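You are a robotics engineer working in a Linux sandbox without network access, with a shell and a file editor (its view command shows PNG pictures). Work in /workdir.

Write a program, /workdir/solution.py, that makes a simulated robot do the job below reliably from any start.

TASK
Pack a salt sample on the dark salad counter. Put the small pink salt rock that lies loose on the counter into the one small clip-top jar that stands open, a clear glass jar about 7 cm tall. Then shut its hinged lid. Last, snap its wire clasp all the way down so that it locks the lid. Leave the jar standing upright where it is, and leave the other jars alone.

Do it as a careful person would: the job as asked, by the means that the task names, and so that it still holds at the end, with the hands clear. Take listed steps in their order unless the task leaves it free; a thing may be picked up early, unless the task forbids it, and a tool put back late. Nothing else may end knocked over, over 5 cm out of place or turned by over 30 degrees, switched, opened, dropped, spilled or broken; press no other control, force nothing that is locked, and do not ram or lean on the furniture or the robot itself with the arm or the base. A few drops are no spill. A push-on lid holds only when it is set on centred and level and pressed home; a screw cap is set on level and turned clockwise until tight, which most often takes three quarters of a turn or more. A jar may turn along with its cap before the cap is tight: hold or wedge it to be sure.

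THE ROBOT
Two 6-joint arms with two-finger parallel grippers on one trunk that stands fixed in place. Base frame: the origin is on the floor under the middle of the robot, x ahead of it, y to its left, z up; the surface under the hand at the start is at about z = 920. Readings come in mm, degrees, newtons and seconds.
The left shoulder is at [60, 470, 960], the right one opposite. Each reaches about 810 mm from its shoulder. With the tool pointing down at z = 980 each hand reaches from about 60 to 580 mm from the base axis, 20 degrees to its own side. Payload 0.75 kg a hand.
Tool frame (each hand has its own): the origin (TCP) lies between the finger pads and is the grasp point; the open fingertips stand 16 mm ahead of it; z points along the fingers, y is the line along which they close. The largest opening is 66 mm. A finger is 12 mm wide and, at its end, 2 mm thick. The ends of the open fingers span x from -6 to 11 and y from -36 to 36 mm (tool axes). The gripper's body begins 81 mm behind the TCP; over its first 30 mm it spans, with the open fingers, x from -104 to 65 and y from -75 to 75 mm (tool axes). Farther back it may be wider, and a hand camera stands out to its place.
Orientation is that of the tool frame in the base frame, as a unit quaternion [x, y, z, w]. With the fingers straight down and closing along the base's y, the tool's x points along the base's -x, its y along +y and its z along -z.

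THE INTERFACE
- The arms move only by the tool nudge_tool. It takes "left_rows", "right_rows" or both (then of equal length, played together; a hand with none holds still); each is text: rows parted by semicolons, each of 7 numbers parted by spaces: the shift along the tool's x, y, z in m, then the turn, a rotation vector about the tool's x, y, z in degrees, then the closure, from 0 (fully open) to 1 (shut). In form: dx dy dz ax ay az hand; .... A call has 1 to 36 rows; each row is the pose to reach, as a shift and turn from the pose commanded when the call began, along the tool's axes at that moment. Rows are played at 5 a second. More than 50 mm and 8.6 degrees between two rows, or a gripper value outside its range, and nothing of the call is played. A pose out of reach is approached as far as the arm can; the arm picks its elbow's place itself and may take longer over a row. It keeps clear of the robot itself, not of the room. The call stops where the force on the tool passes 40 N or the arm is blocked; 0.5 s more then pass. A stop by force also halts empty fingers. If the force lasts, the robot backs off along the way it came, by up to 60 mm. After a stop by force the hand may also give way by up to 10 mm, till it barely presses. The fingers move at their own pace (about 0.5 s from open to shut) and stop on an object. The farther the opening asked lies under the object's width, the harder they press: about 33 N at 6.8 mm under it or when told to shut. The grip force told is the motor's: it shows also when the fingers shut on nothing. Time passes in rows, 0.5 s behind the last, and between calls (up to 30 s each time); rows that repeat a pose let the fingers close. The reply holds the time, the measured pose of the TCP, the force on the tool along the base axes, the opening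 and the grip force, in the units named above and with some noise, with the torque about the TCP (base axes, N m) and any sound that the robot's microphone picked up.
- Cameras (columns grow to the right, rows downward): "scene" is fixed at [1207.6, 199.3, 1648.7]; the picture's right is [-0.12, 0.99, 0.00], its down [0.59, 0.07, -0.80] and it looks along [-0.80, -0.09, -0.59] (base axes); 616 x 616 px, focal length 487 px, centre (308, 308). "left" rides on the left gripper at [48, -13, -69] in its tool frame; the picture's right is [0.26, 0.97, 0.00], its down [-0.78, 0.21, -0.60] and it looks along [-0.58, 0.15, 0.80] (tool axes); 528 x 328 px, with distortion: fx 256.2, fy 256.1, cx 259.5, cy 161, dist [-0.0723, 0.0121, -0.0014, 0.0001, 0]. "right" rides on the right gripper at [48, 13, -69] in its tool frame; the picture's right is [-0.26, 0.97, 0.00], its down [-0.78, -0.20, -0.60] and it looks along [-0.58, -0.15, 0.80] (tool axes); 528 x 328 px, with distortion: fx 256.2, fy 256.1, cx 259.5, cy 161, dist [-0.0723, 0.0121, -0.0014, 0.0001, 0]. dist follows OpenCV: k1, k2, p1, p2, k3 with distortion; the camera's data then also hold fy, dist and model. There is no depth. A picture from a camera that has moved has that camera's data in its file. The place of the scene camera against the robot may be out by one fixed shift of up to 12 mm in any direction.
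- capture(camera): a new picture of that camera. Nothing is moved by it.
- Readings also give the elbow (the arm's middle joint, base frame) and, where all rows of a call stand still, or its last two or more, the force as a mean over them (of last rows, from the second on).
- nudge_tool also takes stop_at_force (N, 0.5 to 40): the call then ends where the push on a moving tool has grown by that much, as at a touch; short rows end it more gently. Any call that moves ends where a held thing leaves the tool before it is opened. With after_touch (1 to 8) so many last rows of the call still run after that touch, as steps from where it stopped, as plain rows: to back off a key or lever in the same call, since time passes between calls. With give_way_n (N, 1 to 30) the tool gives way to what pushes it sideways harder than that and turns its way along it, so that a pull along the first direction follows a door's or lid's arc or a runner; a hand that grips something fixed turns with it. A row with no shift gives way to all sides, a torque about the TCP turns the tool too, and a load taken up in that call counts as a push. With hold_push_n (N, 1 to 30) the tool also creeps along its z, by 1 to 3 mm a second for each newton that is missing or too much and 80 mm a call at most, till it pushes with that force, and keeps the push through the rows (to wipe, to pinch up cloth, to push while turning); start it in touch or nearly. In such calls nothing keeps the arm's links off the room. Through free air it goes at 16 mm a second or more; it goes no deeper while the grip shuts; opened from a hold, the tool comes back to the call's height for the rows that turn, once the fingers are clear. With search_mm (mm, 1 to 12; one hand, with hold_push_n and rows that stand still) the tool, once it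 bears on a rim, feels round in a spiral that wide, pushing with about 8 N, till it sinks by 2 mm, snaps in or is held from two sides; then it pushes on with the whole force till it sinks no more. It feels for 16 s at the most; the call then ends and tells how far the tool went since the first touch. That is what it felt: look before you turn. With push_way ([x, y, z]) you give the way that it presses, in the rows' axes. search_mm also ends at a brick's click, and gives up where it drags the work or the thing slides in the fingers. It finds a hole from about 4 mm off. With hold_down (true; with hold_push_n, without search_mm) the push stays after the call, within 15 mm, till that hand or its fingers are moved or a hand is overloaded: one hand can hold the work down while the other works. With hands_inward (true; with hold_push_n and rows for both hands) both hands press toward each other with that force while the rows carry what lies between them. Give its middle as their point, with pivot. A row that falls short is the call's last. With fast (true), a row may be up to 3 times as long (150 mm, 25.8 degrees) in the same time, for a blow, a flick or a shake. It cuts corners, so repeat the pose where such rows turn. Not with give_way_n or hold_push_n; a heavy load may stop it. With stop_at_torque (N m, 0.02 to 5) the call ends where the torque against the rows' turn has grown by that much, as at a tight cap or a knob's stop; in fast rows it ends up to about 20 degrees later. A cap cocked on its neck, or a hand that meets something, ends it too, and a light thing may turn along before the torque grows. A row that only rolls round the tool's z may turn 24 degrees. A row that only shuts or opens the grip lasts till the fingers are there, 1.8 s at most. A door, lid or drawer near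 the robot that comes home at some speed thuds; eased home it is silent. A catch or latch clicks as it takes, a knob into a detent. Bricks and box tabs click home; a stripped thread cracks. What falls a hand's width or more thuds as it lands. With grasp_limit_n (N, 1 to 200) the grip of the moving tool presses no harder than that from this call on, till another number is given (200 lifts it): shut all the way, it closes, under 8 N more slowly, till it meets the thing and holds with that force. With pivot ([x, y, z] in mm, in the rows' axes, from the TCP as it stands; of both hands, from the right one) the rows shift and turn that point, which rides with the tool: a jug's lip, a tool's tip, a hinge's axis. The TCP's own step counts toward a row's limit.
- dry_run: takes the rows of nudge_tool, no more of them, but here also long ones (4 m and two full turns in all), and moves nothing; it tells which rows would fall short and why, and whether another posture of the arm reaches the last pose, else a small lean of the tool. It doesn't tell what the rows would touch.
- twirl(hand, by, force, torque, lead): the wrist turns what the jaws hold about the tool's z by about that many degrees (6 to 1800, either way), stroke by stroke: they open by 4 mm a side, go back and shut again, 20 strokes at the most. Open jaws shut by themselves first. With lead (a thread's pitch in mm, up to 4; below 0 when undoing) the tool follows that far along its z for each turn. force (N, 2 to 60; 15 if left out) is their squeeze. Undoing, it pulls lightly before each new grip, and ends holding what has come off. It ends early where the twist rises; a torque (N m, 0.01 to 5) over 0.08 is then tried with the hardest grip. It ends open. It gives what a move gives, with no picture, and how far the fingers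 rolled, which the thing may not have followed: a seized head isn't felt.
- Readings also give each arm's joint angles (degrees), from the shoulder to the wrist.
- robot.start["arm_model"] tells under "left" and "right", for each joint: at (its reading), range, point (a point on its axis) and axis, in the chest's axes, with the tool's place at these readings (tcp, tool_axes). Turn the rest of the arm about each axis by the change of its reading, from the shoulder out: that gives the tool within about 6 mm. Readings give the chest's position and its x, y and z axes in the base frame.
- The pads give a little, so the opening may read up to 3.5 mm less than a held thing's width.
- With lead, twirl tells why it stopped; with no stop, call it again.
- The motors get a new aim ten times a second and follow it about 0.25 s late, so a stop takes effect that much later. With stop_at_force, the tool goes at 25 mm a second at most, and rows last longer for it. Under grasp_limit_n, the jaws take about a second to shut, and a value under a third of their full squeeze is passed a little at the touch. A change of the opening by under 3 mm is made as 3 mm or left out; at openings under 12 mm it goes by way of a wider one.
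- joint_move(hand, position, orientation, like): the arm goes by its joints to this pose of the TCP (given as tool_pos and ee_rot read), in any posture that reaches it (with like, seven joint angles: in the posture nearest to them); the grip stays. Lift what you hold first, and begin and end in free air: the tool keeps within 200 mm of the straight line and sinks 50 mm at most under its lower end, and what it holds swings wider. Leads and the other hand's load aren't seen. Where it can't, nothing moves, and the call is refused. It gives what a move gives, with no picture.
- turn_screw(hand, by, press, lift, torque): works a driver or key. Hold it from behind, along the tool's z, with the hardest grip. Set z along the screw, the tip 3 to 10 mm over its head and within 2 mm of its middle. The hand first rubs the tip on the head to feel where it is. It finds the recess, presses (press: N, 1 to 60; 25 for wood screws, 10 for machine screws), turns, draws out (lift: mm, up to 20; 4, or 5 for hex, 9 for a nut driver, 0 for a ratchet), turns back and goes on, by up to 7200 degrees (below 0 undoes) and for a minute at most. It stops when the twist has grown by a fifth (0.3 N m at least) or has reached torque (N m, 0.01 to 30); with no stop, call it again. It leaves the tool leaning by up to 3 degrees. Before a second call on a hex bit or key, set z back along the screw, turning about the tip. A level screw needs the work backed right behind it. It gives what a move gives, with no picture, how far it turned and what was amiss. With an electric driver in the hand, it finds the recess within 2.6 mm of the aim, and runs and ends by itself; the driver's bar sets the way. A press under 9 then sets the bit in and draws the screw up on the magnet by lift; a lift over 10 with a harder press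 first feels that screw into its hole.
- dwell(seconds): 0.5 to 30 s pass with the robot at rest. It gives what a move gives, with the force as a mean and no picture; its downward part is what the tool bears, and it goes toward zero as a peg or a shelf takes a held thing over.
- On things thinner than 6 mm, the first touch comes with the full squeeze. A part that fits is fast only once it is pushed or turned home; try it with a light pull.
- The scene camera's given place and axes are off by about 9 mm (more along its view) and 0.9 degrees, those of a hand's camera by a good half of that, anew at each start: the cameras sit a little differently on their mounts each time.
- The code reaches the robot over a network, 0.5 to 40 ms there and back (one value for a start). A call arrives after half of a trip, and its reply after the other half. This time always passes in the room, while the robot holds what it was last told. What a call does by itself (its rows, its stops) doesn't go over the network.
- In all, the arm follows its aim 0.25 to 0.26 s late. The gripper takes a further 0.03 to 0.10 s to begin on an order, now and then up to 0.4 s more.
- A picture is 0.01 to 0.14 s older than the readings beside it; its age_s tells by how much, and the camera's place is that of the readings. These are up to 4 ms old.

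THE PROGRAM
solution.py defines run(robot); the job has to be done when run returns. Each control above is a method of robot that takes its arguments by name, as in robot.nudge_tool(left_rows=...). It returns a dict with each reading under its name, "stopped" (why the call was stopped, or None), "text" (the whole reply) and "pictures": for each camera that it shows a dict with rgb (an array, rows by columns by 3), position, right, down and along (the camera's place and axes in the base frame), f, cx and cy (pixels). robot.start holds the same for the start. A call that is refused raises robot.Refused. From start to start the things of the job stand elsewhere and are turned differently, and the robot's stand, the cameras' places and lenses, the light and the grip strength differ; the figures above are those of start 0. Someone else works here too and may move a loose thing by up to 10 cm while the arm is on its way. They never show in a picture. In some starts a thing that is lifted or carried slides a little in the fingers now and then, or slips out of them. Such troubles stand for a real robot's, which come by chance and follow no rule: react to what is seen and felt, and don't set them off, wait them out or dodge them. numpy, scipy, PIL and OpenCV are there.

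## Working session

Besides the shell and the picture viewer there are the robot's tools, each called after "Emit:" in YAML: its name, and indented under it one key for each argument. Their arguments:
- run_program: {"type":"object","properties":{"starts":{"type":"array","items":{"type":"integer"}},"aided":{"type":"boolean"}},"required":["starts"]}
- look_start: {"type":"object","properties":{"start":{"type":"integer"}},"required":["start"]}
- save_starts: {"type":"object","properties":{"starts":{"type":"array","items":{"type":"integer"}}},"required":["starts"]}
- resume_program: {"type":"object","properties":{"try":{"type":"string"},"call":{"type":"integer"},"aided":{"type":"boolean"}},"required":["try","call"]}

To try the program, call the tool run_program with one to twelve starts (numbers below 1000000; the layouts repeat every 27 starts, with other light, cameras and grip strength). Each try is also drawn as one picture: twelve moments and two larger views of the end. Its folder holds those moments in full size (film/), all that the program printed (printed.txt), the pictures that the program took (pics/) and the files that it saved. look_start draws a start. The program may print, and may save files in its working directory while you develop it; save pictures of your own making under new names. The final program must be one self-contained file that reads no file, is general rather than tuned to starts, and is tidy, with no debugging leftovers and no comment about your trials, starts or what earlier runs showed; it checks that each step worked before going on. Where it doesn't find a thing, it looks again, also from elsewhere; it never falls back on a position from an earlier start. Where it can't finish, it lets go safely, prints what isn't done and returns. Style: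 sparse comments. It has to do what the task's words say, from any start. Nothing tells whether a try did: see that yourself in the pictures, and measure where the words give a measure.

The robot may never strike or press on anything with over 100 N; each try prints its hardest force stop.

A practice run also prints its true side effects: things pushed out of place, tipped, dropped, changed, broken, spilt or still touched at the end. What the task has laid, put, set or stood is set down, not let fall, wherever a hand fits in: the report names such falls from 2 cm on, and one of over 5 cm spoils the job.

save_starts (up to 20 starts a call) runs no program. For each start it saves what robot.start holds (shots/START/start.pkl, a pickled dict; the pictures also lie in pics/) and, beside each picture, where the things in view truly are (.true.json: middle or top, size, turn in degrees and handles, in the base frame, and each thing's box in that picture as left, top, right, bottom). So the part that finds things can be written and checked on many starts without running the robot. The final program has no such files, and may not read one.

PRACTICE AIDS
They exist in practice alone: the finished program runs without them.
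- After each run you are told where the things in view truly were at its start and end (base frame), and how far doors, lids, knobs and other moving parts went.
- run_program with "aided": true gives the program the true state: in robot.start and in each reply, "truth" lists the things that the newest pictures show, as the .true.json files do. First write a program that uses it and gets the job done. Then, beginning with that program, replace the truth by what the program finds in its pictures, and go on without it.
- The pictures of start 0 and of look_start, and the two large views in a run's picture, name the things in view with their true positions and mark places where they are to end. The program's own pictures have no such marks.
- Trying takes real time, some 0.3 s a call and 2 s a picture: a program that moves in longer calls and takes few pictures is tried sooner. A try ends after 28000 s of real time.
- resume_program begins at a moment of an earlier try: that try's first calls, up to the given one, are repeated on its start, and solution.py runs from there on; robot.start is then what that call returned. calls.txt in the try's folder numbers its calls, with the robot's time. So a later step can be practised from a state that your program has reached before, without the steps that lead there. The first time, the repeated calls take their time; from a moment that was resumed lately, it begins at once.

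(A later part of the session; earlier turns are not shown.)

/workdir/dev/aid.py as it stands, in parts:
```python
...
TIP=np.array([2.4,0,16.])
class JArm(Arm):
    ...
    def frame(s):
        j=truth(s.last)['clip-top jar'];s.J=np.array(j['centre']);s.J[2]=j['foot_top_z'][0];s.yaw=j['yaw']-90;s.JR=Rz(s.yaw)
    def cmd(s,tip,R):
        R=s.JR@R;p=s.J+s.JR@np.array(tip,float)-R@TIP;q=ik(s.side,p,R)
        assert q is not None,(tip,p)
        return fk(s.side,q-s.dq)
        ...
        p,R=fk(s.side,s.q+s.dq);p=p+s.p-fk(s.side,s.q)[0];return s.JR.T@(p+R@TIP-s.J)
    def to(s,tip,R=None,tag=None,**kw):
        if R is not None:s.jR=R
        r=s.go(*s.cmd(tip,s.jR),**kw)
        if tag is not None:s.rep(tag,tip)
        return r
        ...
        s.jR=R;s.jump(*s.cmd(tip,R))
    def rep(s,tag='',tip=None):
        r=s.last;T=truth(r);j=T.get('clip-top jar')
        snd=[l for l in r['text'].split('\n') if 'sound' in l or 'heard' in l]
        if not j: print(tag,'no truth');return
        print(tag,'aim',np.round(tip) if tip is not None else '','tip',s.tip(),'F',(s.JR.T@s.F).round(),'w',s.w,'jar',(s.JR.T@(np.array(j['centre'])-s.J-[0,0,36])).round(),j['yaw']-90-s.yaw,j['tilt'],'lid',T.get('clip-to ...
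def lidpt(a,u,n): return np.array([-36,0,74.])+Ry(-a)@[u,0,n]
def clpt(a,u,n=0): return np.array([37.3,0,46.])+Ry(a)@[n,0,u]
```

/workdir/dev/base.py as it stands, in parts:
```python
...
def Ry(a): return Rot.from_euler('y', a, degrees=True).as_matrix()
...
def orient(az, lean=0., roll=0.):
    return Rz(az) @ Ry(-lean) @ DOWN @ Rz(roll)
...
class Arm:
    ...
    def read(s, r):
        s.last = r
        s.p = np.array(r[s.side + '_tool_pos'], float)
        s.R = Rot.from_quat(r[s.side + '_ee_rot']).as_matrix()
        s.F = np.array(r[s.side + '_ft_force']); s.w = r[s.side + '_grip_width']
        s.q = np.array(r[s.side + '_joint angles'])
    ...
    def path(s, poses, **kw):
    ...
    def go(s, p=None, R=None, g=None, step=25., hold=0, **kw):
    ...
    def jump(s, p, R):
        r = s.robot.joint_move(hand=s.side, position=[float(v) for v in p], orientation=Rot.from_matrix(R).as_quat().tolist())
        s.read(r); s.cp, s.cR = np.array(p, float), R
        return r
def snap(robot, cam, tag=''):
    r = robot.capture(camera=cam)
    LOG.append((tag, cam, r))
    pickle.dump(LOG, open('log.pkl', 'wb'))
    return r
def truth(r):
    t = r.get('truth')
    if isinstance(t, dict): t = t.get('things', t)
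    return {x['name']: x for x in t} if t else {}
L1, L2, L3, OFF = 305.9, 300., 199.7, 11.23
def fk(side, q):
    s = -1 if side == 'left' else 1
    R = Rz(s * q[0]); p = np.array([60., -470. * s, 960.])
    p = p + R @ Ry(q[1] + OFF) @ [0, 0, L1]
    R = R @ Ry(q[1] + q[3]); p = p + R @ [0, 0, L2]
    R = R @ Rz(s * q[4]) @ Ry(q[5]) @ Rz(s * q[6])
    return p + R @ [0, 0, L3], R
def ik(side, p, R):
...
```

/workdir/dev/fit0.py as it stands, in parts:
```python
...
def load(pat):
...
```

```bash
cd /workdir; cat > /tmp/a.py <<'EOF'
exec(open('/workdir/dev/base.py').read())
for s in (2,29,19):
  D=pickle.load(open(f'runs/007_start{s}/D.pkl','rb'))
  for side in('left','right'):
    for r in(330,470,600,680):
      d=[x for x in D if x[0]==side and x[1]==r]
      if not d: continue
      e=np.array([x[4]-x[2] for x in d]);m=np.array([x[4]-x[3] for x in d]);o=''
      for j in(0,1,3,4,5,6):
        o+=' |'
        for sg in(1,-1):
          k=m[:,j]*sg>.25;o+=' %5.2f~%.2f'%(np.median(e[k,j]),e[k,j].std()) if k.any() else '      -    '
      print(s,side[0],r,o)
D=pickle.load(open(f'runs/007_start29/D.pkl','rb'))
for x in [x for x in D if x[0]=='left' and x[1]==600][:16]:print((x[4]-x[3])[[0,1,3,4,5,6]],(x[4]-x[2])[[0,1,3,4,5,6]],x[5],x[6])
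EOF
python3 /tmp/a.py
```

```text
2 l 330  | -0.16~0.11  0.12~0.19 |  0.05~0.13  1.74~0.16 | -0.14~0.15  0.91~0.20 | -0.20~0.13  0.16~0.06 | -0.32~0.24  0.30~0.21 | -0.25~0.13  0.12~0.21
2 l 470  | -0.17~0.11  0.15~0.10 |  0.16~0.25  2.41~0.15 | -0.02~0.20  1.27~0.46 | -0.06~0.10  0.18~0.14 | -0.54~0.36  0.23~0.14 | -0.24~0.23  0.06~0.19
2 l 600  | -0.12~0.10  0.20~0.14 |  0.69~0.24      -     | -0.01~0.59  0.26~0.54 | -0.14~0.15  0.14~0.07 |  0.01~0.33  0.40~0.24 | -0.06~0.19  0.29~0.14
2 l 680  | -0.13~0.07  0.21~0.06 |  0.11~0.24  2.97~0.33 | -0.53~0.86  0.96~0.42 | -0.21~0.11 -0.01~0.19 | -0.06~0.27  0.82~0.06 | -0.07~0.23  0.03~0.21
2 r 330  | -0.04~0.11  0.19~0.10 |  0.14~0.06  1.53~0.19 | -0.04~0.18  0.76~0.16 | -0.19~0.09  0.07~0.11 | -0.23~0.17  0.37~0.21 | -0.22~0.10  0.28~0.20
2 r 470  | -0.14~0.09  0.10~0.08 |  0.21~0.18  2.31~0.24 |  0.02~0.29  0.93~0.34 | -0.24~0.11  0.16~0.13 | -0.22~0.29  0.25~0.22 | -0.34~0.14  0.13~0.13
2 r 600  | -0.14~0.07  0.11~0.07 |  0.19~0.31  2.74~0.11 | -0.00~0.32  0.99~0.79 | -0.26~0.18  0.04~0.23 | -0.30~0.48  0.34~0.24 | -0.31~0.13  0.12~0.18
2 r 680  | -0.06~0.08  0.09~0.07 |  0.56~0.25  2.88~0.15 | -0.08~0.35  0.75~0.57 | -0.21~0.20  0.10~0.21 |  0.00~0.34  0.21~0.29 | -0.18~0.19  0.21~0.25
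29 l 330  | -0.20~0.14  0.11~0.11 |  0.10~0.09  1.75~0.08 | -0.26~0.12  0.78~0.16 | -0.09~0.06  0.28~0.14 | -0.16~0.16  0.39~0.12 | -0.31~0.17  0.18~0.13
29 l 470  | -0.17~0.06  0.12~0.07 |  0.20~0.20  2.35~0.10 | -0.01~0.15  1.09~0.32 | -0.04~0.12  0.08~0.12 | -0.34~0.20  0.25~0.15 | -0.18~0.11  0.11~0.15
29 l 600  | -0.19~0.07  0.22~0.11 |  0.44~0.20      -     | -0.07~0.26  0.86~0.35 | -0.14~0.16  0.04~0.19 | -0.14~0.36  0.39~0.25 | -0.23~0.15  0.23~0.12
29 l 680  | -0.20~0.03  0.18~0.04 |  0.30~0.23  2.93~0.10 | -0.21~0.21  0.92~0.43 | -0.11~0.14  0.12~0.17 | -0.18~0.32  0.73~0.18 | -0.32~0.20  0.03~0.18
29 r 330  | -0.21~0.12  0.13~0.12 |  0.10~0.10  1.65~0.14 |  0.02~0.15  0.67~0.11 | -0.11~0.12  0.13~0.13 | -0.16~0.17  0.30~0.18 | -0.26~0.14  0.14~0.13
29 r 470  | -0.15~0.06  0.14~0.07 |  0.28~0.16  2.38~0.08 | -0.10~0.16  0.67~0.26 | -0.25~0.12  0.08~0.14 | -0.00~0.19  0.31~0.15 | -0.19~0.13  0.10~0.12
29 r 600  | -0.16~0.07  0.11~0.08 |  0.34~0.22  2.69~0.15 | -0.12~0.29  0.90~0.43 | -0.09~0.16  0.07~0.19 | -0.14~0.32  0.35~0.27 | -0.34~0.14  0.12~0.17
29 r 680  | -0.13~0.07  0.12~0.04 |  0.41~0.22  2.91~0.15 | -0.02~0.43  0.75~0.43 | -0.20~0.19  0.02~0.16 | -0.06~0.34  0.28~0.26 | -0.23~0.24  0.19~0.18
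19 l 330  | -0.10~0.09  0.07~0.07 | -0.01~0.09  1.85~0.21 | -0.08~0.14  0.87~0.12 | -0.26~0.07  0.10~0.06 | -0.14~0.13  0.14~0.17 | -0.25~0.17 -0.01~0.12
19 l 470  | -0.18~0.06  0.17~0.09 |  0.09~0.19  2.45~0.11 |  0.09~0.26  1.21~0.33 | -0.15~0.16  0.18~0.14 | -0.37~0.27  0.10~0.22 | -0.20~0.12  0.17~0.13
19 l 600  | -0.19~0.06  0.12~0.08 |  0.38~0.23      -     |  0.39~0.36  0.79~0.44 | -0.09~0.15  0.19~0.12 | -0.06~0.19  0.34~0.27 | -0.19~0.09  0.19~0.05
19 l 680  | -0.15~0.09  0.13~0.08 |  0.43~0.23  3.04~0.16 | -0.04~0.05  0.57~0.43 | -0.04~0.17  0.25~0.23 |  0.23~0.24  0.46~0.27 | -0.34~0.20  0.13~0.23
19 r 330  | -0.18~0.14  0.13~0.10 | -0.06~0.14  1.67~0.10 | -0.06~0.12  0.87~0.17 | -0.08~0.19  0.08~0.10 | -0.28~0.12  0.36~0.13 | -0.20~0.15  0.02~0.13
19 r 470  | -0.16~0.05  0.10~0.11 |  0.36~0.16  2.40~0.11 | -0.15~0.20  0.62~0.29 | -0.15~0.16  0.10~0.13 |  0.03~0.24  0.34~0.18 | -0.26~0.14  0.09~0.14
19 r 600  | -0.14~0.08  0.07~0.09 |  0.13~0.27  2.74~0.16 | -0.02~0.49  0.91~0.59 | -0.34~0.23  0.03~0.14 | -0.23~0.38  0.34~0.31 | -0.26~0.12  0.15~0.20
19 r 680  | -0.11~0.07  0.16~0.07 |  0.51~0.20  3.05~0.14 | -0.08~0.32  0.72~0.47 | -0.21~0.20  0.18~0.22 |  0.19~0.30  0.36~0.24 | -0.24~0.21  0.13~0.22
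[ 3.2  0.   0.2 -5.8  1.6  4.3] [-0.1  1.1  0.3  0.1 -0.6 -0. ] [  3.4 -13.4   7.8] [-0.33, -0.01, -0.06]
[ 0.9  0.   0.1 -1.7  1.3  1.2] [-0.3  1.3  0.3  0.4 -0.2 -0.3] [-0.1  2.6 -2.6] [-0.42, 0.0, -0.12]
[ 0.6  0.  -0.2 -1.   1.3  0.6] [-0.2  1.4 -0.   0.4  0.6 -0.5] [ -2.6  20.9 -12. ] [-0.41, -0.02, -0.14]
[ 0.6  0.   0.2 -1.4  0.   0.9] [-0.2  1.5  0.1  0.   0.1 -0.4] [  3.8 -17.9   9. ] [0.18, 0.11, -0.01]
[-1.9  1.1 -5.3  4.7  1.1 -5.5] [ 0.3  0.1  1.3 -0.3 -0.   0.3] [ -6.   27.8 -13.5] [-0.01, -0.07, 0.05]
[-0.8  1.2 -2.7  1.6  0.4 -2.2] [ 0.3  0.5  0.7 -0.4 -0.   0.2] [ -7.5  30.  -15.4] [-0.35, -0.16, 0.01]
[-0.5  0.7 -1.2  1.   0.  -0.9] [ 0.2  0.8  0.6 -0.2 -0.2  0.3] [  2.4 -15.2  10.1] [0.48, 0.03, 0.08]
[-0.4  0.1 -0.9  0.8  0.5 -1.3] [ 0.2  0.5  0.8 -0.2  0.1  0. ] [ -8.8  31.3 -16.2] [-0.38, -0.14, 0.06]
[-2.1 -0.1  5.   2.5 -6.5  0.7] [ 0.2  0.8 -0.4 -0.2  0.6 -0.1] [  2.6 -10.5   9.1] [0.46, -0.01, -0.01]
[-0.9  0.   2.8  1.2 -3.   0.1] [ 0.   0.9  0.3  0.1 -0.1 -0.3] [  4.7 -14.4   9.2] [0.42, 0.2, -0.03]
[-0.1  0.   0.6  0.  -0.7  0.2] [ 0.3  1.  -0.1 -0.3  0.4 -0.3] [  3.3 -13.1   9.4] [0.44, 0.06, -0.02]
[-0.5 -0.1  1.1  0.7 -1.2  0.2] [ 0.1  1.  -0.   0.   0.4 -0.2] [  3.4 -13.8   8.8] [0.41, 0.17, -0.07]
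[ 2.2  0.1 -3.1 -4.5  6.5  0.5] [-0.3  0.9  0.9  0.  -0.  -0.1] [ -5.3  23.7 -12.4] [-0.44, -0.06, -0.04]
[ 0.9  0.  -0.8 -1.3  1.8  0. ] [-0.3  0.9  1.4  0.2 -0.6 -0.2] [ -5.   21.1 -12.7] [-0.43, 0.0, -0.08]
[ 0.6  0.  -0.6 -1.1  1.3  0.2] [-0.1  0.9  1.5 -0.1 -0.4 -0.1] [ -5.3  22.3 -12.5] [-0.38, -0.05, -0.08]
[ 0.4  0.  -0.5 -0.7  0.9  0.1] [-0.1  0.8  1.6 -0.1 -0.7 -0.1] [ -4.3  21.1 -13.2] [-0.37, -0.05, -0.07]
```

```bash
cd /workdir
python3 - <<'EOF'
s=open('dev/aid.py').read()
a=s.index("    def to(s,");b=s.index("    def rep(")
s=s[:a]+'''    def qfor(s,tip,R):
        R=s.JR@R;q=ik(s.side,s.J+s.JR@np.array(tip,float)-R@TIP,R);assert q is not None,tip
        return q-s.dq
    def play(s,qs,g=None,hold=1,**kw):
        g=s.grip if g is None else g
        qc=ik(s.side,s.cp,s.cR);e=getattr(s,'e',s.q-qc);prev=getattr(s,'qa',s.q);poses=[]
        for q in qs:
            u=np.sin(np.radians(q[1]+OFF));d=q-prev
            t=np.where(d>0,[-.15,.1+.45*u,0,0,-.15,-.15,-.2],[.15,1.45+1.7*u,0,.85,.15,.3,.2])
            e=e+(t-e)*np.minimum(1,abs(d)/.2);prev=q;poses.append((*fk(s.side,q-e),g))
        s.e,s.qa=e,prev
        poses+=poses[-1:]*hold
        for i in range(0,len(poses),36):
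            r=s.path(poses[i:i+36],**kw)
            if r['stopped']:print('STOP',r['text'][:200]);break
        return r
    def to(s,tip,R=None,tag=None,step=12,**kw):
        R=s.jR if R is None else R;tip=np.array(tip,float);rv=Rot.from_matrix(s.jR.T@R).as_rotvec()
        n=int(max(1,np.ceil(np.linalg.norm(tip-s.jp)/step),np.ceil(np.degrees(np.linalg.norm(rv))/4)))
        r=s.play([s.qfor(s.jp+(tip-s.jp)*i/n,s.jR@Rot.from_rotvec(rv*i/n).as_matrix()) for i in range(1,n+1)],**kw)
        s.jp,s.jR=tip,R
        if tag is not None:s.rep(tag,tip)
        return r
    def jto(s,tip,R):
        s.jR=R;s.jp=np.array(tip,float);s.jump(*s.cmd(tip,R));s.qa=s.q;s.e=s.q-ik(s.side,s.cp,s.cR)
'''+s[b:]
open('dev/aid.py','w').write(s)
EOF
cat dev/base.py dev/aid.py > solution.py; cat >> solution.py <<'EOF'
def run(robot):
    a=JArm(robot,'left',510)
    a.go(g=1)
    R=orient(0,10)
    a.jto([-115,0,160],R)
    a.to([-112,0,112],tag='behind')
    for ang in (135,125,115,105,95,85,75,60,45):
        a.to(lidpt(ang,70,10)+[-6,0,-12],step=5)
    a.to([66,0,120],orient(0,0),g=.4,tag='over')
    a.to([64,0,45],tag='pre')
    a.to([64,0,33],tag='straddle',hold=2);snap(robot,'left')
    a.to([64,0,33],g=1,tag='pinch',grasp_limit_n=4,hold=5)
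    for ang in range(90,-21,-10):
        a.to(clpt(ang,28,3)+[0,0,-5],tag='clasp %d'%ang,step=2,hold=1)
        if truth(a.last)['clip-top jar']['tilt']>12:break
    snap(robot,'left');snap(robot,'scene')
    a.go(g=.4,hold=2);a.rep('open')
    a.to([60,0,120],tag='away')
EOF
```

```text
(no output)
```

Emit:
run_program:
  starts: [0]
  aided: true

```text
start 0: the program crashed; ended at 17 s after 12 calls; force stops 0; side effects: none; picture: runs/008_start0/film.png
truly, at the start (base frame, mm): small pink salt rock middle [496.0, 296.0, 935.0], turned 100.0 degrees; clip-top jar middle [510.0, 490.0, 956.0], turned 88.0 degrees; clip-top jar lid middle [450.0, 493.0, 1021.0], turned to 125.0 degrees (shut 0.0, open 125.0); clip-top jar clasp middle [568.0, 488.0, 958.0], turned to 100.0 degrees (shut 0.0, open 100.0); iced tea dispenser clasp middle [465.0, -171.0, 1255.0], turned to 0.0 degrees (shut 0.0, open 100.0); iced tea dispenser middle [513.0, -171.0, 1115.0], turned -90.0 degrees; iced tea dispenser lid middle [541.0, -171.0, 1267.0], turned to -0.0 degrees (shut 0.0, open 125.0); wooden block middle [541.0, -171.0, 945.0], turned -90.0 degrees
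truly, at the end (base frame, mm): small pink salt rock middle [496.0, 296.0, 935.0], turned 100.0 degrees; clip-top jar middle [511.0, 490.0, 956.0], turned 87.0 degrees; clip-top jar lid middle [511.0, 490.0, 999.0], turned to -0.0 degrees (shut 0.0, open 125.0); clip-top jar clasp middle [568.0, 488.0, 958.0], turned to 100.0 degrees (shut 0.0, open 100.0); iced tea dispenser clasp middle [465.0, -171.0, 1255.0], turned to 0.0 degrees (shut 0.0, open 100.0); iced tea dispenser middle [513.0, -171.0, 1115.0], turned -90.0 degrees; iced tea dispenser lid middle [541.0, -171.0, 1267.0], turned to -0.0 degrees (shut 0.0, open 125.0); wooden block middle [541.0, -171.0, 945.0], turned -90.0 degrees
truly, parts that move: clip-top jar lid turns from 0 (shut) to 125 (open) degrees: 125 at the start, -0 to 125 on the way, -0 at the end; clip-top jar clasp turns from 0 (shut) to 100 (open) degrees: 100 at the start, 100 to 100 on the way, 100 at the end; iced tea dispenser clasp turns from 0 (shut) to 100 (open) degrees: 0 at the start, 0 to 0 on the way, 0 at the end; iced tea dispenser lid turns from 0 (shut) to 125 (open) degrees: -0 at the start, -0 to -0 on the way, -0 at the end
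behind aim [-112.    0.  112.] tip [-111.7    0.1  113.5] F [0. 1. 8.] w 0.0 jar [0. 0. 0.] 0.0 0 lid 125.0 clasp 100.0 
Traceback (most recent call last):
  File "solution.py", line 140, in run
    a.to([66,0,120],orient(0,0),g=.4,tag='over')
    ~~~~^^^^^^^^^^^^^^^^^^^^^^^^^^^^^^^^^^^^^^^^
  File "solution.py", line 119, in to
    r=s.play([s.qfor(s.jp+(tip-s.jp)*i/n,s.jR@Rot.from_rotvec(rv*i/n).as_matrix()) for i in range(1,n+1)],**kw)
              ~~~~~~^^^^^^^^^^^^^^^^^^^^^^^^^^^^^^^^^^^^^^^^^^^^^^^^^^^^^^^^^^^^^^
  File "solution.py", line 101, in qfor
    R=s.JR@R;q=ik(s.side,s.J+s.JR@np.array(tip,float)-R@TIP,R);assert q is not None,tip
                                                                      ^^^^^^^^^^^^^
AssertionError: [ 66.   0. 120.]
```

```bash
cd /workdir; sed -i "s/a.to(\[66,0,120\],orient(0,0),g=.4/a.to([72,0,115],orient(0,8),g=.4/; s/a.to(\[64,0,45\],tag='pre')/a.to([64,0,45],orient(0,0),tag='pre')/; s/a.to(\[60,0,120\],tag='away')/a.to([70,0,115],orient(0,8),tag='away')/" solution.py
```

```text
(no output)
```

Emit:
run_program:
  starts: [0]
  aided: true

```text
start 0: the program ran to its end; ended at 35 s after 26 calls; force stops 0; side effects: none; picture: runs/009_start0/film.png
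truly, at the start (base frame, mm): small pink salt rock middle [496.0, 296.0, 935.0], turned 100.0 degrees; clip-top jar middle [510.0, 490.0, 956.0], turned 88.0 degrees; clip-top jar lid middle [450.0, 493.0, 1021.0], turned to 125.0 degrees (shut 0.0, open 125.0); clip-top jar clasp middle [568.0, 488.0, 958.0], turned to 100.0 degrees (shut 0.0, open 100.0); iced tea dispenser clasp middle [465.0, -171.0, 1255.0], turned to 0.0 degrees (shut 0.0, open 100.0); iced tea dispenser middle [513.0, -171.0, 1115.0], turned -90.0 degrees; iced tea dispenser lid middle [541.0, -171.0, 1267.0], turned to -0.0 degrees (shut 0.0, open 125.0); wooden block middle [541.0, -171.0, 945.0], turned -90.0 degrees
truly, at the end (base frame, mm): small pink salt rock middle [496.0, 296.0, 935.0], turned 100.0 degrees; clip-top jar middle [521.0, 489.0, 956.0], turned 87.0 degrees; clip-top jar lid middle [521.0, 489.0, 999.0], turned to -0.0 degrees (shut 0.0, open 125.0); clip-top jar clasp middle [578.0, 486.0, 958.0], turned to 100.0 degrees (shut 0.0, open 100.0); iced tea dispenser clasp middle [465.0, -171.0, 1255.0], turned to 0.0 degrees (shut 0.0, open 100.0); iced tea dispenser middle [513.0, -171.0, 1115.0], turned -90.0 degrees; iced tea dispenser lid middle [541.0, -171.0, 1267.0], turned to -0.0 degrees (shut 0.0, open 125.0); wooden block middle [541.0, -171.0, 945.0], turned -90.0 degrees
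truly, parts that move: clip-top jar lid turns from 0 (shut) to 125 (open) degrees: 125 at the start, -0 to 125 on the way, -0 at the end; clip-top jar clasp turns from 0 (shut) to 100 (open) degrees: 100 at the start, 100 to 100 on the way, 100 at the end; iced tea dispenser clasp turns from 0 (shut) to 100 (open) degrees: 0 at the start, 0 to 0 on the way, 0 at the end; iced tea dispenser lid turns from 0 (shut) to 125 (open) degrees: -0 at the start, -0 to -0 on the way, -0 at the end
behind aim [-112.    0.  112.] tip [-111.7    0.1  113.5] F [0. 1. 8.] w 0.0 jar [0. 0. 0.] 0.0 0 lid 125.0 clasp 100.0 
over aim [ 72.   0. 115.] tip [ 72.7   0.2 116.3] F [-26.  -1. -12.] w 40.0 jar [1. 0. 0.] -1.0 0 lid -0.0 clasp 100.0 
pre aim [64.  0. 45.] tip [64.8  0.1 44.7] F [-11.  -0.  -1.] w 40.0 jar [1. 0. 0.] -1.0 0 lid -0.0 clasp 100.0 
straddle aim [64.  0. 33.] tip [64.4 -0.3 33.3] F [5. 1. 7.] w 40.0 jar [1. 0. 0.] -1.0 0 lid -0.0 clasp 100.0 
pinch aim [64.  0. 33.] tip [65.9 -0.1 29.8] F [16.  1.  9.] w 19.7 jar [ 2. -1.  2.] -1.0 3 lid -0.0 clasp 100.0 
clasp 90 aim [65.  0. 38.] tip [65.5 -0.2 37.9] F [-26.  -0.  -8.] w 19.7 jar [ 2. -1.  2.] -1.0 4 lid -0.0 clasp 100.0 
clasp 80 aim [65.  0. 43.] tip [65.6 -0.3 42.7] F [-26.  -1.  -9.] w 19.7 jar [ 3. -1.  4.] -1.0 7 lid -0.0 clasp 100.0 
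clasp 70 aim [65.  0. 48.] tip [64.7 -1.  44.3] F [ -7.   0. -10.] w 19.7 jar [ 2. -1.  4.] -1.0 8 lid -0.0 clasp 100.0 
clasp 60 aim [63.  0. 52.] tip [63.7 -0.8 50.7] F [ 4.  1. -8.] w 19.7 jar [ 2. -1.  6.] -1.0 12 lid -0.0 clasp 100.0 
clasp 50 aim [61.  0. 57.] tip [61.8 -0.6 55.6] F [22.  1.  2.] w 19.7 jar [ 1. -1.  7.] -1.0 15 lid -0.0 clasp 100.0 
open aim  tip [60.4 -0.5 55.7] F [15.  1. -3.] w 39.7 jar [11. -1.  0.] -1.0 0 lid -0.0 clasp 100.0 
away aim [ 70.   0. 115.] tip [ 70.2  -0.9 112.8] F [ 2. -1. -9.] w 39.7 jar [11. -1.  0.] -1.0 0 lid -0.0 clasp 100.0
```

```bash
cd /workdir
cat dev/base.py dev/aid.py > solution.py; cat >> solution.py <<'EOF'
def run(robot):
    a=JArm(robot,'right',480);b=JArm(robot,'left',480)
    az=a.az(a.J)-a.yaw;bz=b.az(b.J)-b.yaw
    a.go(g=1);b.go(g=1)
    a.jto([-115,0,160],orient(az,38))
    a.to([-112,0,122],tag='behind')
    for ang in (135,125,115,105,95,85,75,60,45):
        a.to(lidpt(ang,70,10)+[-12,0,-10],step=5,tag='lid')
    a.to([60,0,130],orient(180,15),g=.4,tag='over')
    b.jto([-5,0,130],orient(bz,58))
    b.to([-5,0,90],tag='b');b.to([-5,0,80],tag='b');b.to([-5,0,65],tag='b');b.to([-5,0,45],tag='b')
    a.to([64,0,45],orient(180,25),tag='pre')
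    a.to([62,0,33],tag='straddle',hold=2);snap(robot,'right')
    a.to([62,0,33],g=1,tag='pinch',grasp_limit_n=15,hold=5)
    for ang in range(90,-31,-10):
        a.to(clpt(ang,28,3)+[-2,0,-5],tag='clasp %d'%ang,step=2,hold=1)
        if truth(a.last)['clip-top jar']['tilt']>12:break
    snap(robot,'right');snap(robot,'left');snap(robot,'scene')
    a.go(g=.4,hold=2);a.rep('open')
    a.to([80,0,115],tag='away')
    b.to([-5,0,130],tag='b');snap(robot,'right');snap(robot,'left');snap(robot,'scene')
EOF
```

```text
(no output)
```

Emit:
run_program:
  starts: [2]
  aided: true

```text
start 2: the program crashed; ended at 2 s after 2 calls; force stops 0; side effects: none; picture: runs/010_start2/film.png
truly, at the start (base frame, mm): small pink salt rock middle [577.0, -9.0, 939.0], turned 179.0 degrees; clip-top jar middle [480.0, -112.0, 960.0], turned -64.0 degrees; clip-top jar lid middle [535.0, -86.0, 1025.0], turned to 125.0 degrees (shut 0.0, open 125.0); clip-top jar clasp middle [429.0, -137.0, 962.0], turned to 100.0 degrees (shut 0.0, open 100.0)
truly, at the end (base frame, mm): small pink salt rock middle [577.0, -9.0, 939.0], turned 179.0 degrees; clip-top jar middle [480.0, -112.0, 960.0], turned -64.0 degrees; clip-top jar lid middle [535.0, -86.0, 1025.0], turned to 125.0 degrees (shut 0.0, open 125.0); clip-top jar clasp middle [429.0, -137.0, 962.0], turned to 100.0 degrees (shut 0.0, open 100.0)
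truly, parts that move: clip-top jar lid turns from 0 (shut) to 125 (open) degrees: 125 at the start, 125 to 125 on the way, 125 at the end; clip-top jar clasp turns from 0 (shut) to 100 (open) degrees: 100 at the start, 100 to 100 on the way, 100 at the end
Traceback (most recent call last):
  File "solution.py", line 136, in run
    a.jto([-115,0,160],orient(az,38))
    ~~~~~^^^^^^^^^^^^^^^^^^^^^^^^^^^^
  File "solution.py", line 124, in jto
    s.jR=R;s.jp=np.array(tip,float);s.jump(*s.cmd(tip,R));s.qa=s.q;s.e=s.q-ik(s.side,s.cp,s.cR)
                                            ~~~~~^^^^^^^
  File "solution.py", line 96, in cmd
    assert q is not None,(tip,p)
           ^^^^^^^^^^^^^
AssertionError: ([-115, 0, 160], array([ 577.3,  -66.8, 1098.1]))
```

```bash
cd /workdir; cat > dev/mock.py <<'EOF'
import sys,pickle,json,os,io,contextlib,numpy as np
from scipy.spatial.transform import Rotation as Rot
ns={};exec(open('/workdir/solution.py').read(),ns);B={};exec(open('/workdir/dev/base.py').read(),B)
class M:
    class Refused(Exception):pass
    def __init__(s,n):
        s.start=pickle.load(open(f'/workdir/shots/{n}/start.pkl','rb'));s.start['truth']=json.load(open(f'/workdir/shots/{n}/pics/000_scene.true.json'))['things'];s.r=dict(s.start)
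    def set(s,h,p,R):
        q=B['ik'](h,p,R);s.r=dict(s.r);s.r[h+'_tool_pos']=list(p);s.r[h+'_ee_rot']=Rot.from_matrix(R).as_quat()
        if q is not None:s.r[h+'_joint angles']=q
    def joint_move(s,hand,position,orientation,like=None):s.set(hand,position,Rot.from_quat(orientation).as_matrix());return s.r
    def nudge_tool(s,**k):
        for h in('left','right'):
            if h+'_rows' in k:
                v=np.array(k[h+'_rows'].split(';')[-1].split(),float);R=Rot.from_quat(s.r[h+'_ee_rot']).as_matrix()
                s.set(h,s.r[h+'_tool_pos']+R@v[:3]*1000,R@Rot.from_rotvec(v[3:6],degrees=True).as_matrix())
        return s.r
    def dwell(s,**k):return s.r
    def capture(s,camera):return s.r
os.chdir('/tmp')
with contextlib.redirect_stdout(io.StringIO()):ns['run'](M(int(sys.argv[1])))
print('mock ok')
EOF
sed -i 's/orient(az,38)/orient(az,48)/' solution.py; python3 dev/mock.py 2 2>&1 | tail -3
```

```text
mock ok
```

Emit:
run_program:
  starts: [2]
  aided: true

```text
start 2: the program ran to its end; ended at 52 s after 41 calls; force stops 0; side effects: jar was pushed out of place; picture: runs/011_start2/film.png
truly, at the start (base frame, mm): small pink salt rock middle [577.0, -9.0, 939.0], turned 179.0 degrees; clip-top jar middle [480.0, -112.0, 960.0], turned -64.0 degrees; clip-top jar lid middle [535.0, -86.0, 1025.0], turned to 125.0 degrees (shut 0.0, open 125.0); clip-top jar clasp middle [429.0, -137.0, 962.0], turned to 100.0 degrees (shut 0.0, open 100.0)
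truly, at the end (base frame, mm): small pink salt rock middle [577.0, -9.0, 939.0], turned 179.0 degrees; clip-top jar middle [442.0, -146.0, 960.0], turned -67.0 degrees; clip-top jar lid middle [442.0, -146.0, 1003.0], turned to -0.0 degrees (shut 0.0, open 125.0); clip-top jar clasp middle [388.0, -169.0, 977.0], turned to 59.3 degrees (shut 0.0, open 100.0)
truly, parts that move: clip-top jar lid turns from 0 (shut) to 125 (open) degrees: 125 at the start, -0 to 125 on the way, -0 at the end; clip-top jar clasp turns from 0 (shut) to 100 (open) degrees: 100 at the start, 57.1 to 100 on the way, 59.3 at the end
.   3.] w 0.0 jar [13.  0.  0.] 0.0 0 lid -0.0 clasp 100.0  heard: thud
lid aim [ -6.   0. 121.] tip [ -5.8  -0.6 118.1] F [-17.  -4.   3.] w 0.0 jar [13.  0.  0.] 0.0 0 lid -0.0 clasp 100.0 
over aim [ 60.   0. 130.] tip [ 60.5  -1.  130.9] F [16.  7. -8.] w 40.0 jar [13.  0.  0.] 0.0 0 lid -0.0 clasp 100.0 
b aim [-5.  0. 90.] tip [-4.6  0.3 89.8] F [-2. 16.  8.] w 0.0 jar [13.  0.  0.] 0.0 0 lid -0.0 clasp 100.0 
b aim [-5.  0. 80.] tip [-5.4  2.5 89.9] F [-3. 15. 12.] w 0.0 jar [13.  0.  0.] 0.0 0 lid -0.0 clasp 100.0 
b aim [-5.  0. 65.] tip [-5.9  3.2 89.8] F [-3. 17. 16.] w 0.0 jar [13.  0.  0.] 0.0 0 lid -0.0 clasp 100.0 
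b aim [-5.  0. 45.] tip [-6.7  4.6 89.8] F [-4. 23. 25.] w 0.0 jar [13.  0.  0.] 0.0 0 lid -0.0 clasp 100.0 
pre aim [64.  0. 45.] tip [64.9 -0.  48.9] F [-12.  -4.   3.] w 40.0 jar [13.  0.  0.] 0.0 0 lid -0.0 clasp 100.0 
straddle aim [62.  0. 33.] tip [61.6 -1.  33.1] F [-1. -0.  6.] w 40.0 jar [13.  0.  0.] 0.0 0 lid -0.0 clasp 100.0 
pinch aim [62.  0. 33.] tip [61.4 -0.7 32.9] F [ 2. -1.  4.] w 19.6 jar [13.  0.  0.] 0.0 0 lid -0.0 clasp 100.0 
clasp 90 aim [63.  0. 38.] tip [62.3 -0.2 34.2] F [ -2.  -1. -12.] w 19.6 jar [13.  0.  0.] 0.0 0 lid -0.0 clasp 96.4 
clasp 80 aim [63.  0. 43.] tip [63.1 -0.  36.9] F [ -2.  -0. -13.] w 19.6 jar [13.  0.  0.] 0.0 0 lid -0.0 clasp 88.9 
clasp 70 aim [63.  0. 48.] tip [63.4 -0.  39.9] F [ -2.  -2. -14.] w 19.6 jar [13.  0.  0.] 0.0 0 lid -0.0 clasp 81.7 
clasp 60 aim [61.  0. 52.] tip [63.2 -0.3 42.4] F [  3.  -0. -13.] w 19.6 jar [13.  1.  0.] 0.0 1 lid -0.0 clasp 76.7 
clasp 50 aim [59.  0. 57.] tip [60.6 -0.4 47.6] F [ 12.   4. -10.] w 19.6 jar [11.  0.  2.] 0.0 4 lid -0.0 clasp 74.7 
clasp 40 aim [56.  0. 61.] tip [57.7 -0.2 55.4] F [18.  5. -8.] w 19.6 jar [10. -0.  3.] 0.0 5 lid -0.0 clasp 60.1 
clasp 30 aim [52.  0. 64.] tip [55.3 -0.7 58.9] F [20.  6. -9.] w 19.6 jar [9. 0. 4.] 0.0 7 lid -0.0 clasp 58.2 
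clasp 20 aim [48.  0. 66.] tip [51.5 -0.9 63.3] F [20.  5. -6.] w 19.3 jar [7. 0. 5.] 1.0 10 lid -0.0 clasp 57.1 
clasp 10 aim [43.  0. 68.] tip [47.3 -1.  67.1] F [25.  6. -5.] w 19.1 jar [ 4. -1.  6.] 1.0 14 lid -0.0 clasp 58.3 
open aim  tip [46.8 -0.9 67.4] F [21.  6. -4.] w 39.1 jar [ 4. -1.  6.] 1.0 14 lid -0.0 clasp 58.3 
away aim [ 80.   0. 115.] tip [ 79.8  -0.9 113.5] F [-16.  -5.   2.] w 39.1 jar [49. 14.  0.] -3.0 0 lid -0.0 clasp 59.3  heard: thud
b aim [ -5.   0. 130.] tip [ -4.8   0.3 125.9] F [  3. -20. -10.] w 0.0 jar [49. 14.  0.] -3.0 0 lid -0.0 clasp 59.3
```

```bash
cd /workdir; head -10 runs/011_start2/printed.txt; python3 - <<'EOF'
s=open('solution.py').read()
s=s.replace("    b.jto([-5,0,130]","    a.frame();b.last=a.last;b.frame();a.jp=a.tip()\n    b.jto([-5,0,130]").replace("[-5,0,","[8,0,").replace("b.to([8,0,45],tag='b')","b.to([8,0,35],tag='b')").replace(",step=5,tag='lid')",",step=5)")
open('solution.py','w').write(s)
EOF
python3 dev/mock.py 2 2>&1 | tail -3
```

```text
behind aim [-112.    0.  122.] tip [-112.9    1.1  118.7] F [-24.  -4.   5.] w 0.0 jar [0. 0. 0.] 0.0 0 lid 125.0 clasp 100.0 
lid aim [-105.    0.  106.] tip [-105.     1.1  115.9] F [-22.  -4.   7.] w 0.0 jar [7. 0. 0.] 0.0 0 lid 125.0 clasp 100.0 
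lid aim [-96.   0. 116.] tip [-96.7   1.5 117.7] F [-22.  -4.   2.] w 0.0 jar [11.  0.  0.] 0.0 0 lid 122.4 clasp 100.0 
lid aim [-87.   0. 123.] tip [-86.9   1.  122.8] F [-22.  -4.   2.] w 0.0 jar [13.  0.  0.] 0.0 0 lid 115.2 clasp 100.0 
lid aim [-76.   0. 129.] tip [-75.4   0.2 129.3] F [-21.  -4.   3.] w 0.0 jar [13.  0.  0.] 0.0 0 lid 104.7 clasp 100.0 
lid aim [-64.   0. 133.] tip [-64.1   0.1 133.4] F [-20.  -4.   6.] w 0.0 jar [13.  0.  0.] 0.0 0 lid 94.5 clasp 100.0 
lid aim [-52.   0. 135.] tip [-51.8  -0.4 135.2] F [-20.  -4.   5.] w 0.0 jar [13.  0.  0.] 0.0 0 lid 84.1 clasp 100.0 
lid aim [-40.   0. 134.] tip [-38.9   0.1 131.9] F [-19.  -4.   4.] w 0.0 jar [13.  0.  0.] 0.0 0 lid 70.4 clasp 100.0 
lid aim [-22.   0. 130.] tip [-21.2  -2.5 128.3] F [-16.  -6.   3.] w 0.0 jar [13.  0.  0.] 0.0 0 lid -0.0 clasp 100.0  heard: thud
lid aim [ -6.   0. 121.] tip [ -5.8  -0.6 118.1] F [-17.  -4.   3.] w 0.0 jar [13.  0.  0.] 0.0 0 lid -0.0 clasp 100.0 
mock ok
```

Emit:
run_program:
  starts: [2]
  aided: true

```text
start 2: the program crashed; ended at 21 s after 15 calls; force stops 0; side effects: none; picture: runs/012_start2/film.png
truly, at the start (base frame, mm): small pink salt rock middle [577.0, -9.0, 939.0], turned 179.0 degrees; clip-top jar middle [480.0, -112.0, 960.0], turned -64.0 degrees; clip-top jar lid middle [535.0, -86.0, 1025.0], turned to 125.0 degrees (shut 0.0, open 125.0); clip-top jar clasp middle [429.0, -137.0, 962.0], turned to 100.0 degrees (shut 0.0, open 100.0)
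truly, at the end (base frame, mm): small pink salt rock middle [577.0, -9.0, 939.0], turned 179.0 degrees; clip-top jar middle [469.0, -118.0, 960.0], turned -64.0 degrees; clip-top jar lid middle [469.0, -118.0, 1003.0], turned to -0.0 degrees (shut 0.0, open 125.0); clip-top jar clasp middle [417.0, -143.0, 962.0], turned to 100.0 degrees (shut 0.0, open 100.0)
truly, parts that move: clip-top jar lid turns from 0 (shut) to 125 (open) degrees: 125 at the start, -0 to 125 on the way, -0 at the end; clip-top jar clasp turns from 0 (shut) to 100 (open) degrees: 100 at the start, 100 to 100 on the way, 100 at the end
behind aim [-112.    0.  122.] tip [-112.7    0.6  119.1] F [-25.  -5.   6.] w 0.0 jar [0. 0. 0.] 0.0 0 lid 125.0 clasp 100.0 
over aim [ 60.   0. 130.] tip [ 59.9  -0.9 130.7] F [16.  6. -8.] w 40.0 jar [13.  1.  0.] 0.0 0 lid -0.0 clasp 100.0 
Traceback (most recent call last):
  File "solution.py", line 142, in run
    b.jto([8,0,130],orient(bz,58))
    ~~~~~^^^^^^^^^^^^^^^^^^^^^^^^^
  File "solution.py", line 124, in jto
    s.jR=R;s.jp=np.array(tip,float);s.jump(*s.cmd(tip,R));s.qa=s.q;s.e=s.q-ik(s.side,s.cp,s.cR)
                                    ~~~~~~^^^^^^^^^^^^^^^
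  File "solution.py", line 52, in jump
    r = s.robot.joint_move(hand=s.side, position=[float(v) for v in p], orientation=Rot.from_matrix(R).as_quat().tolist())
Refused: it found no way there; nothing moved
```

```bash
cd /workdir; python3 - <<'EOF'
s=open('solution.py').read()
s=s.replace("    b.jto([8,0,130]","    a.to([95,0,100],orient(180,25));a.to([75,0,55])\n    b.jto([8,0,130]")
open('solution.py','w').write(s)
EOF
python3 dev/mock.py 2 2>&1 | tail -3
```

```text
mock ok
```

Emit:
run_program:
  starts: [2]
  aided: true

```text
start 2: the program ran to its end; ended at 59 s after 47 calls; force stops 1, the hardest at 40 N; side effects: none; picture: runs/013_start2/film.png
truly, at the start (base frame, mm): small pink salt rock middle [577.0, -9.0, 939.0], turned 179.0 degrees; clip-top jar middle [480.0, -112.0, 960.0], turned -64.0 degrees; clip-top jar lid middle [535.0, -86.0, 1025.0], turned to 125.0 degrees (shut 0.0, open 125.0); clip-top jar clasp middle [429.0, -137.0, 962.0], turned to 100.0 degrees (shut 0.0, open 100.0)
truly, at the end (base frame, mm): small pink salt rock middle [577.0, -9.0, 939.0], turned 179.0 degrees; clip-top jar middle [486.0, -109.0, 960.0], turned -60.0 degrees; clip-top jar lid middle [486.0, -109.0, 1003.0], turned to -0.0 degrees (shut 0.0, open 125.0); clip-top jar clasp middle [435.0, -138.0, 973.0], turned to 71.5 degrees (shut 0.0, open 100.0)
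truly, parts that move: clip-top jar lid turns from 0 (shut) to 125 (open) degrees: 125 at the start, -0 to 125 on the way, -0 at the end; clip-top jar clasp turns from 0 (shut) to 100 (open) degrees: 100 at the start, 68.9 to 100 on the way, 71.5 at the end
 lid -0.0 clasp 100.0 
straddle aim [62.  0. 33.] tip [62.2 -0.7 36.9] F [3. 0. 9.] w 40.0 jar [0. 0. 0.] 0.0 0 lid -0.0 clasp 100.0 
pinch aim [62.  0. 33.] tip [62.1 -0.7 36.1] F [13.  4.  4.] w 19.3 jar [0. 0. 0.] 0.0 0 lid -0.0 clasp 100.0 
clasp 90 aim [63.  0. 38.] tip [63.  -0.1 37.6] F [-2. -1. -8.] w 19.3 jar [0. 0. 0.] 1.0 0 lid -0.0 clasp 97.4 
clasp 80 aim [63.  0. 43.] tip [63.7 -0.  39. ] F [  0.  -1. -13.] w 19.3 jar [0. 0. 0.] 1.0 0 lid -0.0 clasp 94.5 
clasp 70 aim [63.  0. 48.] tip [64.3  0.2 42.4] F [  5.   1. -13.] w 19.1 jar [0. 0. 0.] 1.0 0 lid -0.0 clasp 88.8 
clasp 60 aim [61.  0. 52.] tip [63.9  0.2 47.6] F [ 5.  1. -8.] w 19.1 jar [0. 0. 0.] 1.0 0 lid -0.0 clasp 80.2 
clasp 50 aim [59.  0. 57.] tip [63.9  0.9 48.8] F [ 24.   8. -12.] w 19.1 jar [0. 0. 0.] 2.0 0 lid -0.0 clasp 77.9 
clasp 40 aim [56.  0. 61.] tip [63.5  1.4 50. ] F [ 31.   9. -13.] w 19.3 jar [0. 0. 0.] 2.0 0 lid -0.0 clasp 75.9 
clasp 30 aim [52.  0. 64.] tip [60.2  2.1 51.6] F [ 34.  11. -12.] w 19.3 jar [-1. -0.  0.] 2.0 0 lid -0.0 clasp 72.6 
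clasp 20 aim [48.  0. 66.] tip [56.5  2.6 53.7] F [ 35.  12. -14.] w 19.3 jar [-4.  1.  0.] 3.0 0 lid -0.0 clasp 68.9 
STOP t: 48.2
left_tool_pos: [474.2, -104.4, 1020.6]
left_ee_rot: [0.376, 0.762, -0.233, 0.473]
left_ft_force: [-8.3, 12.4, -3.5]
left_ft_torque: [-0.42, -0.22, -0.08]
left_grip_width: 0.0
left_gripper_forc
clasp 10 aim [43.  0. 68.] tip [56.2  2.4 52.8] F [-9. -4.  6.] w 19.3 jar [-4. -0.  0.] 3.0 0 lid -0.0 clasp 70.4 stopped in row 2 (right hand): the force on the tool passed its limit at 40 N (the readings are from after the stop) (hand on the other arm); the commanded pose is now the measured one
clasp 0 aim [38.  0. 69.] tip [55.   2.5 54.1] F [17.  6. -7.] w 19.3 jar [-5.  0.  1.] 3.0 1 lid -0.0 clasp 71.1 
clasp -10 aim [33.  0. 69.] tip [50.   2.6 55. ] F [19.  7. -7.] w 19.3 jar [-10.  -1.   1.] 3.0 2 lid -0.0 clasp 71.7 
clasp -20 aim [29.  0. 68.] tip [44.9  2.3 55. ] F [20.  7. -6.] w 19.3 jar [-15.  -1.   1.] 3.0 2 lid -0.0 clasp 71.6 
clasp -30 aim [24.  0. 67.] tip [40.7  2.2 54.7] F [21.  8. -4.] w 19.3 jar [-20.  -2.   1.] 4.0 2 lid -0.0 clasp 71.5 
open aim  tip [40.9  1.9 54.4] F [16.  5. -2.] w 39.3 jar [-18.  -1.   0.] 4.0 0 lid -0.0 clasp 71.5 
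away aim [ 80.   0. 115.] tip [ 93.1   3.1 102.8] F [-13.  -4.   1.] w 39.3 jar [-18.  -1.   0.] 4.0 0 lid -0.0 clasp 71.5 
b aim [  8.   0. 130.] tip [-12.5 -10.8 192.6] F [  2. -12. -11.] w 0.0 jar [-18.  -1.   0.] 4.0 0 lid -0.0 clasp 71.5
```

```bash
cd /workdir
sed -n 13,17p runs/013_start2/calls.txt; cat dev/base.py dev/aid.py > solution.py; cat >> solution.py <<'EOF'
def run(robot):
    a=JArm(robot,'right',480)
    a.jto([90,0,110],orient(180,50))
    def pose(ang,lean0=55):
        d=100-ang;return np.array([37.3,0,46.])+Ry(-d)@[11,0,-10],Ry(-d)@orient(180,lean0)
    p,R=pose(100)
    a.to(p-R[:,2]*25,R);a.to(p,hold=2);a.to(p,g=1,hold=4,tag='pinch');snap(robot,'right')
    for ang in range(90,39,-10):
        a.to(*pose(ang),tag='tw %d'%ang)
    a.go(g=.5,hold=2);a.rep('open')
    def pose(ang):
        return np.array([37.3,0,46.])+Ry(ang)@[0,0,10],orient(180,ang+10)
    p,R=pose(truth(a.last)['clip-top jar clasp']['now'] if truth(a.last)['clip-top jar clasp']['now']<65 else 50)
    a.to(p,R,hold=2);a.to(p,g=1,hold=4,tag='pinch');snap(robot,'right')
    for ang in range(35,-11,-5):
        a.to(*pose(ang),tag='tw %d'%ang)
    a.go(g=.5,hold=2);a.rep('open')
    a.to([80,0,115],orient(180,15),tag='away');snap(robot,'right')
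EOF
python3 dev/mock.py 2 2>&1 | tail -3
```

```text
13 18.4 s nudge_tool
14 20.9 s nudge_tool
15 22.6 s nudge_tool
16 24.4 s nudge_tool
17 26.5 s joint_move
mock ok
```

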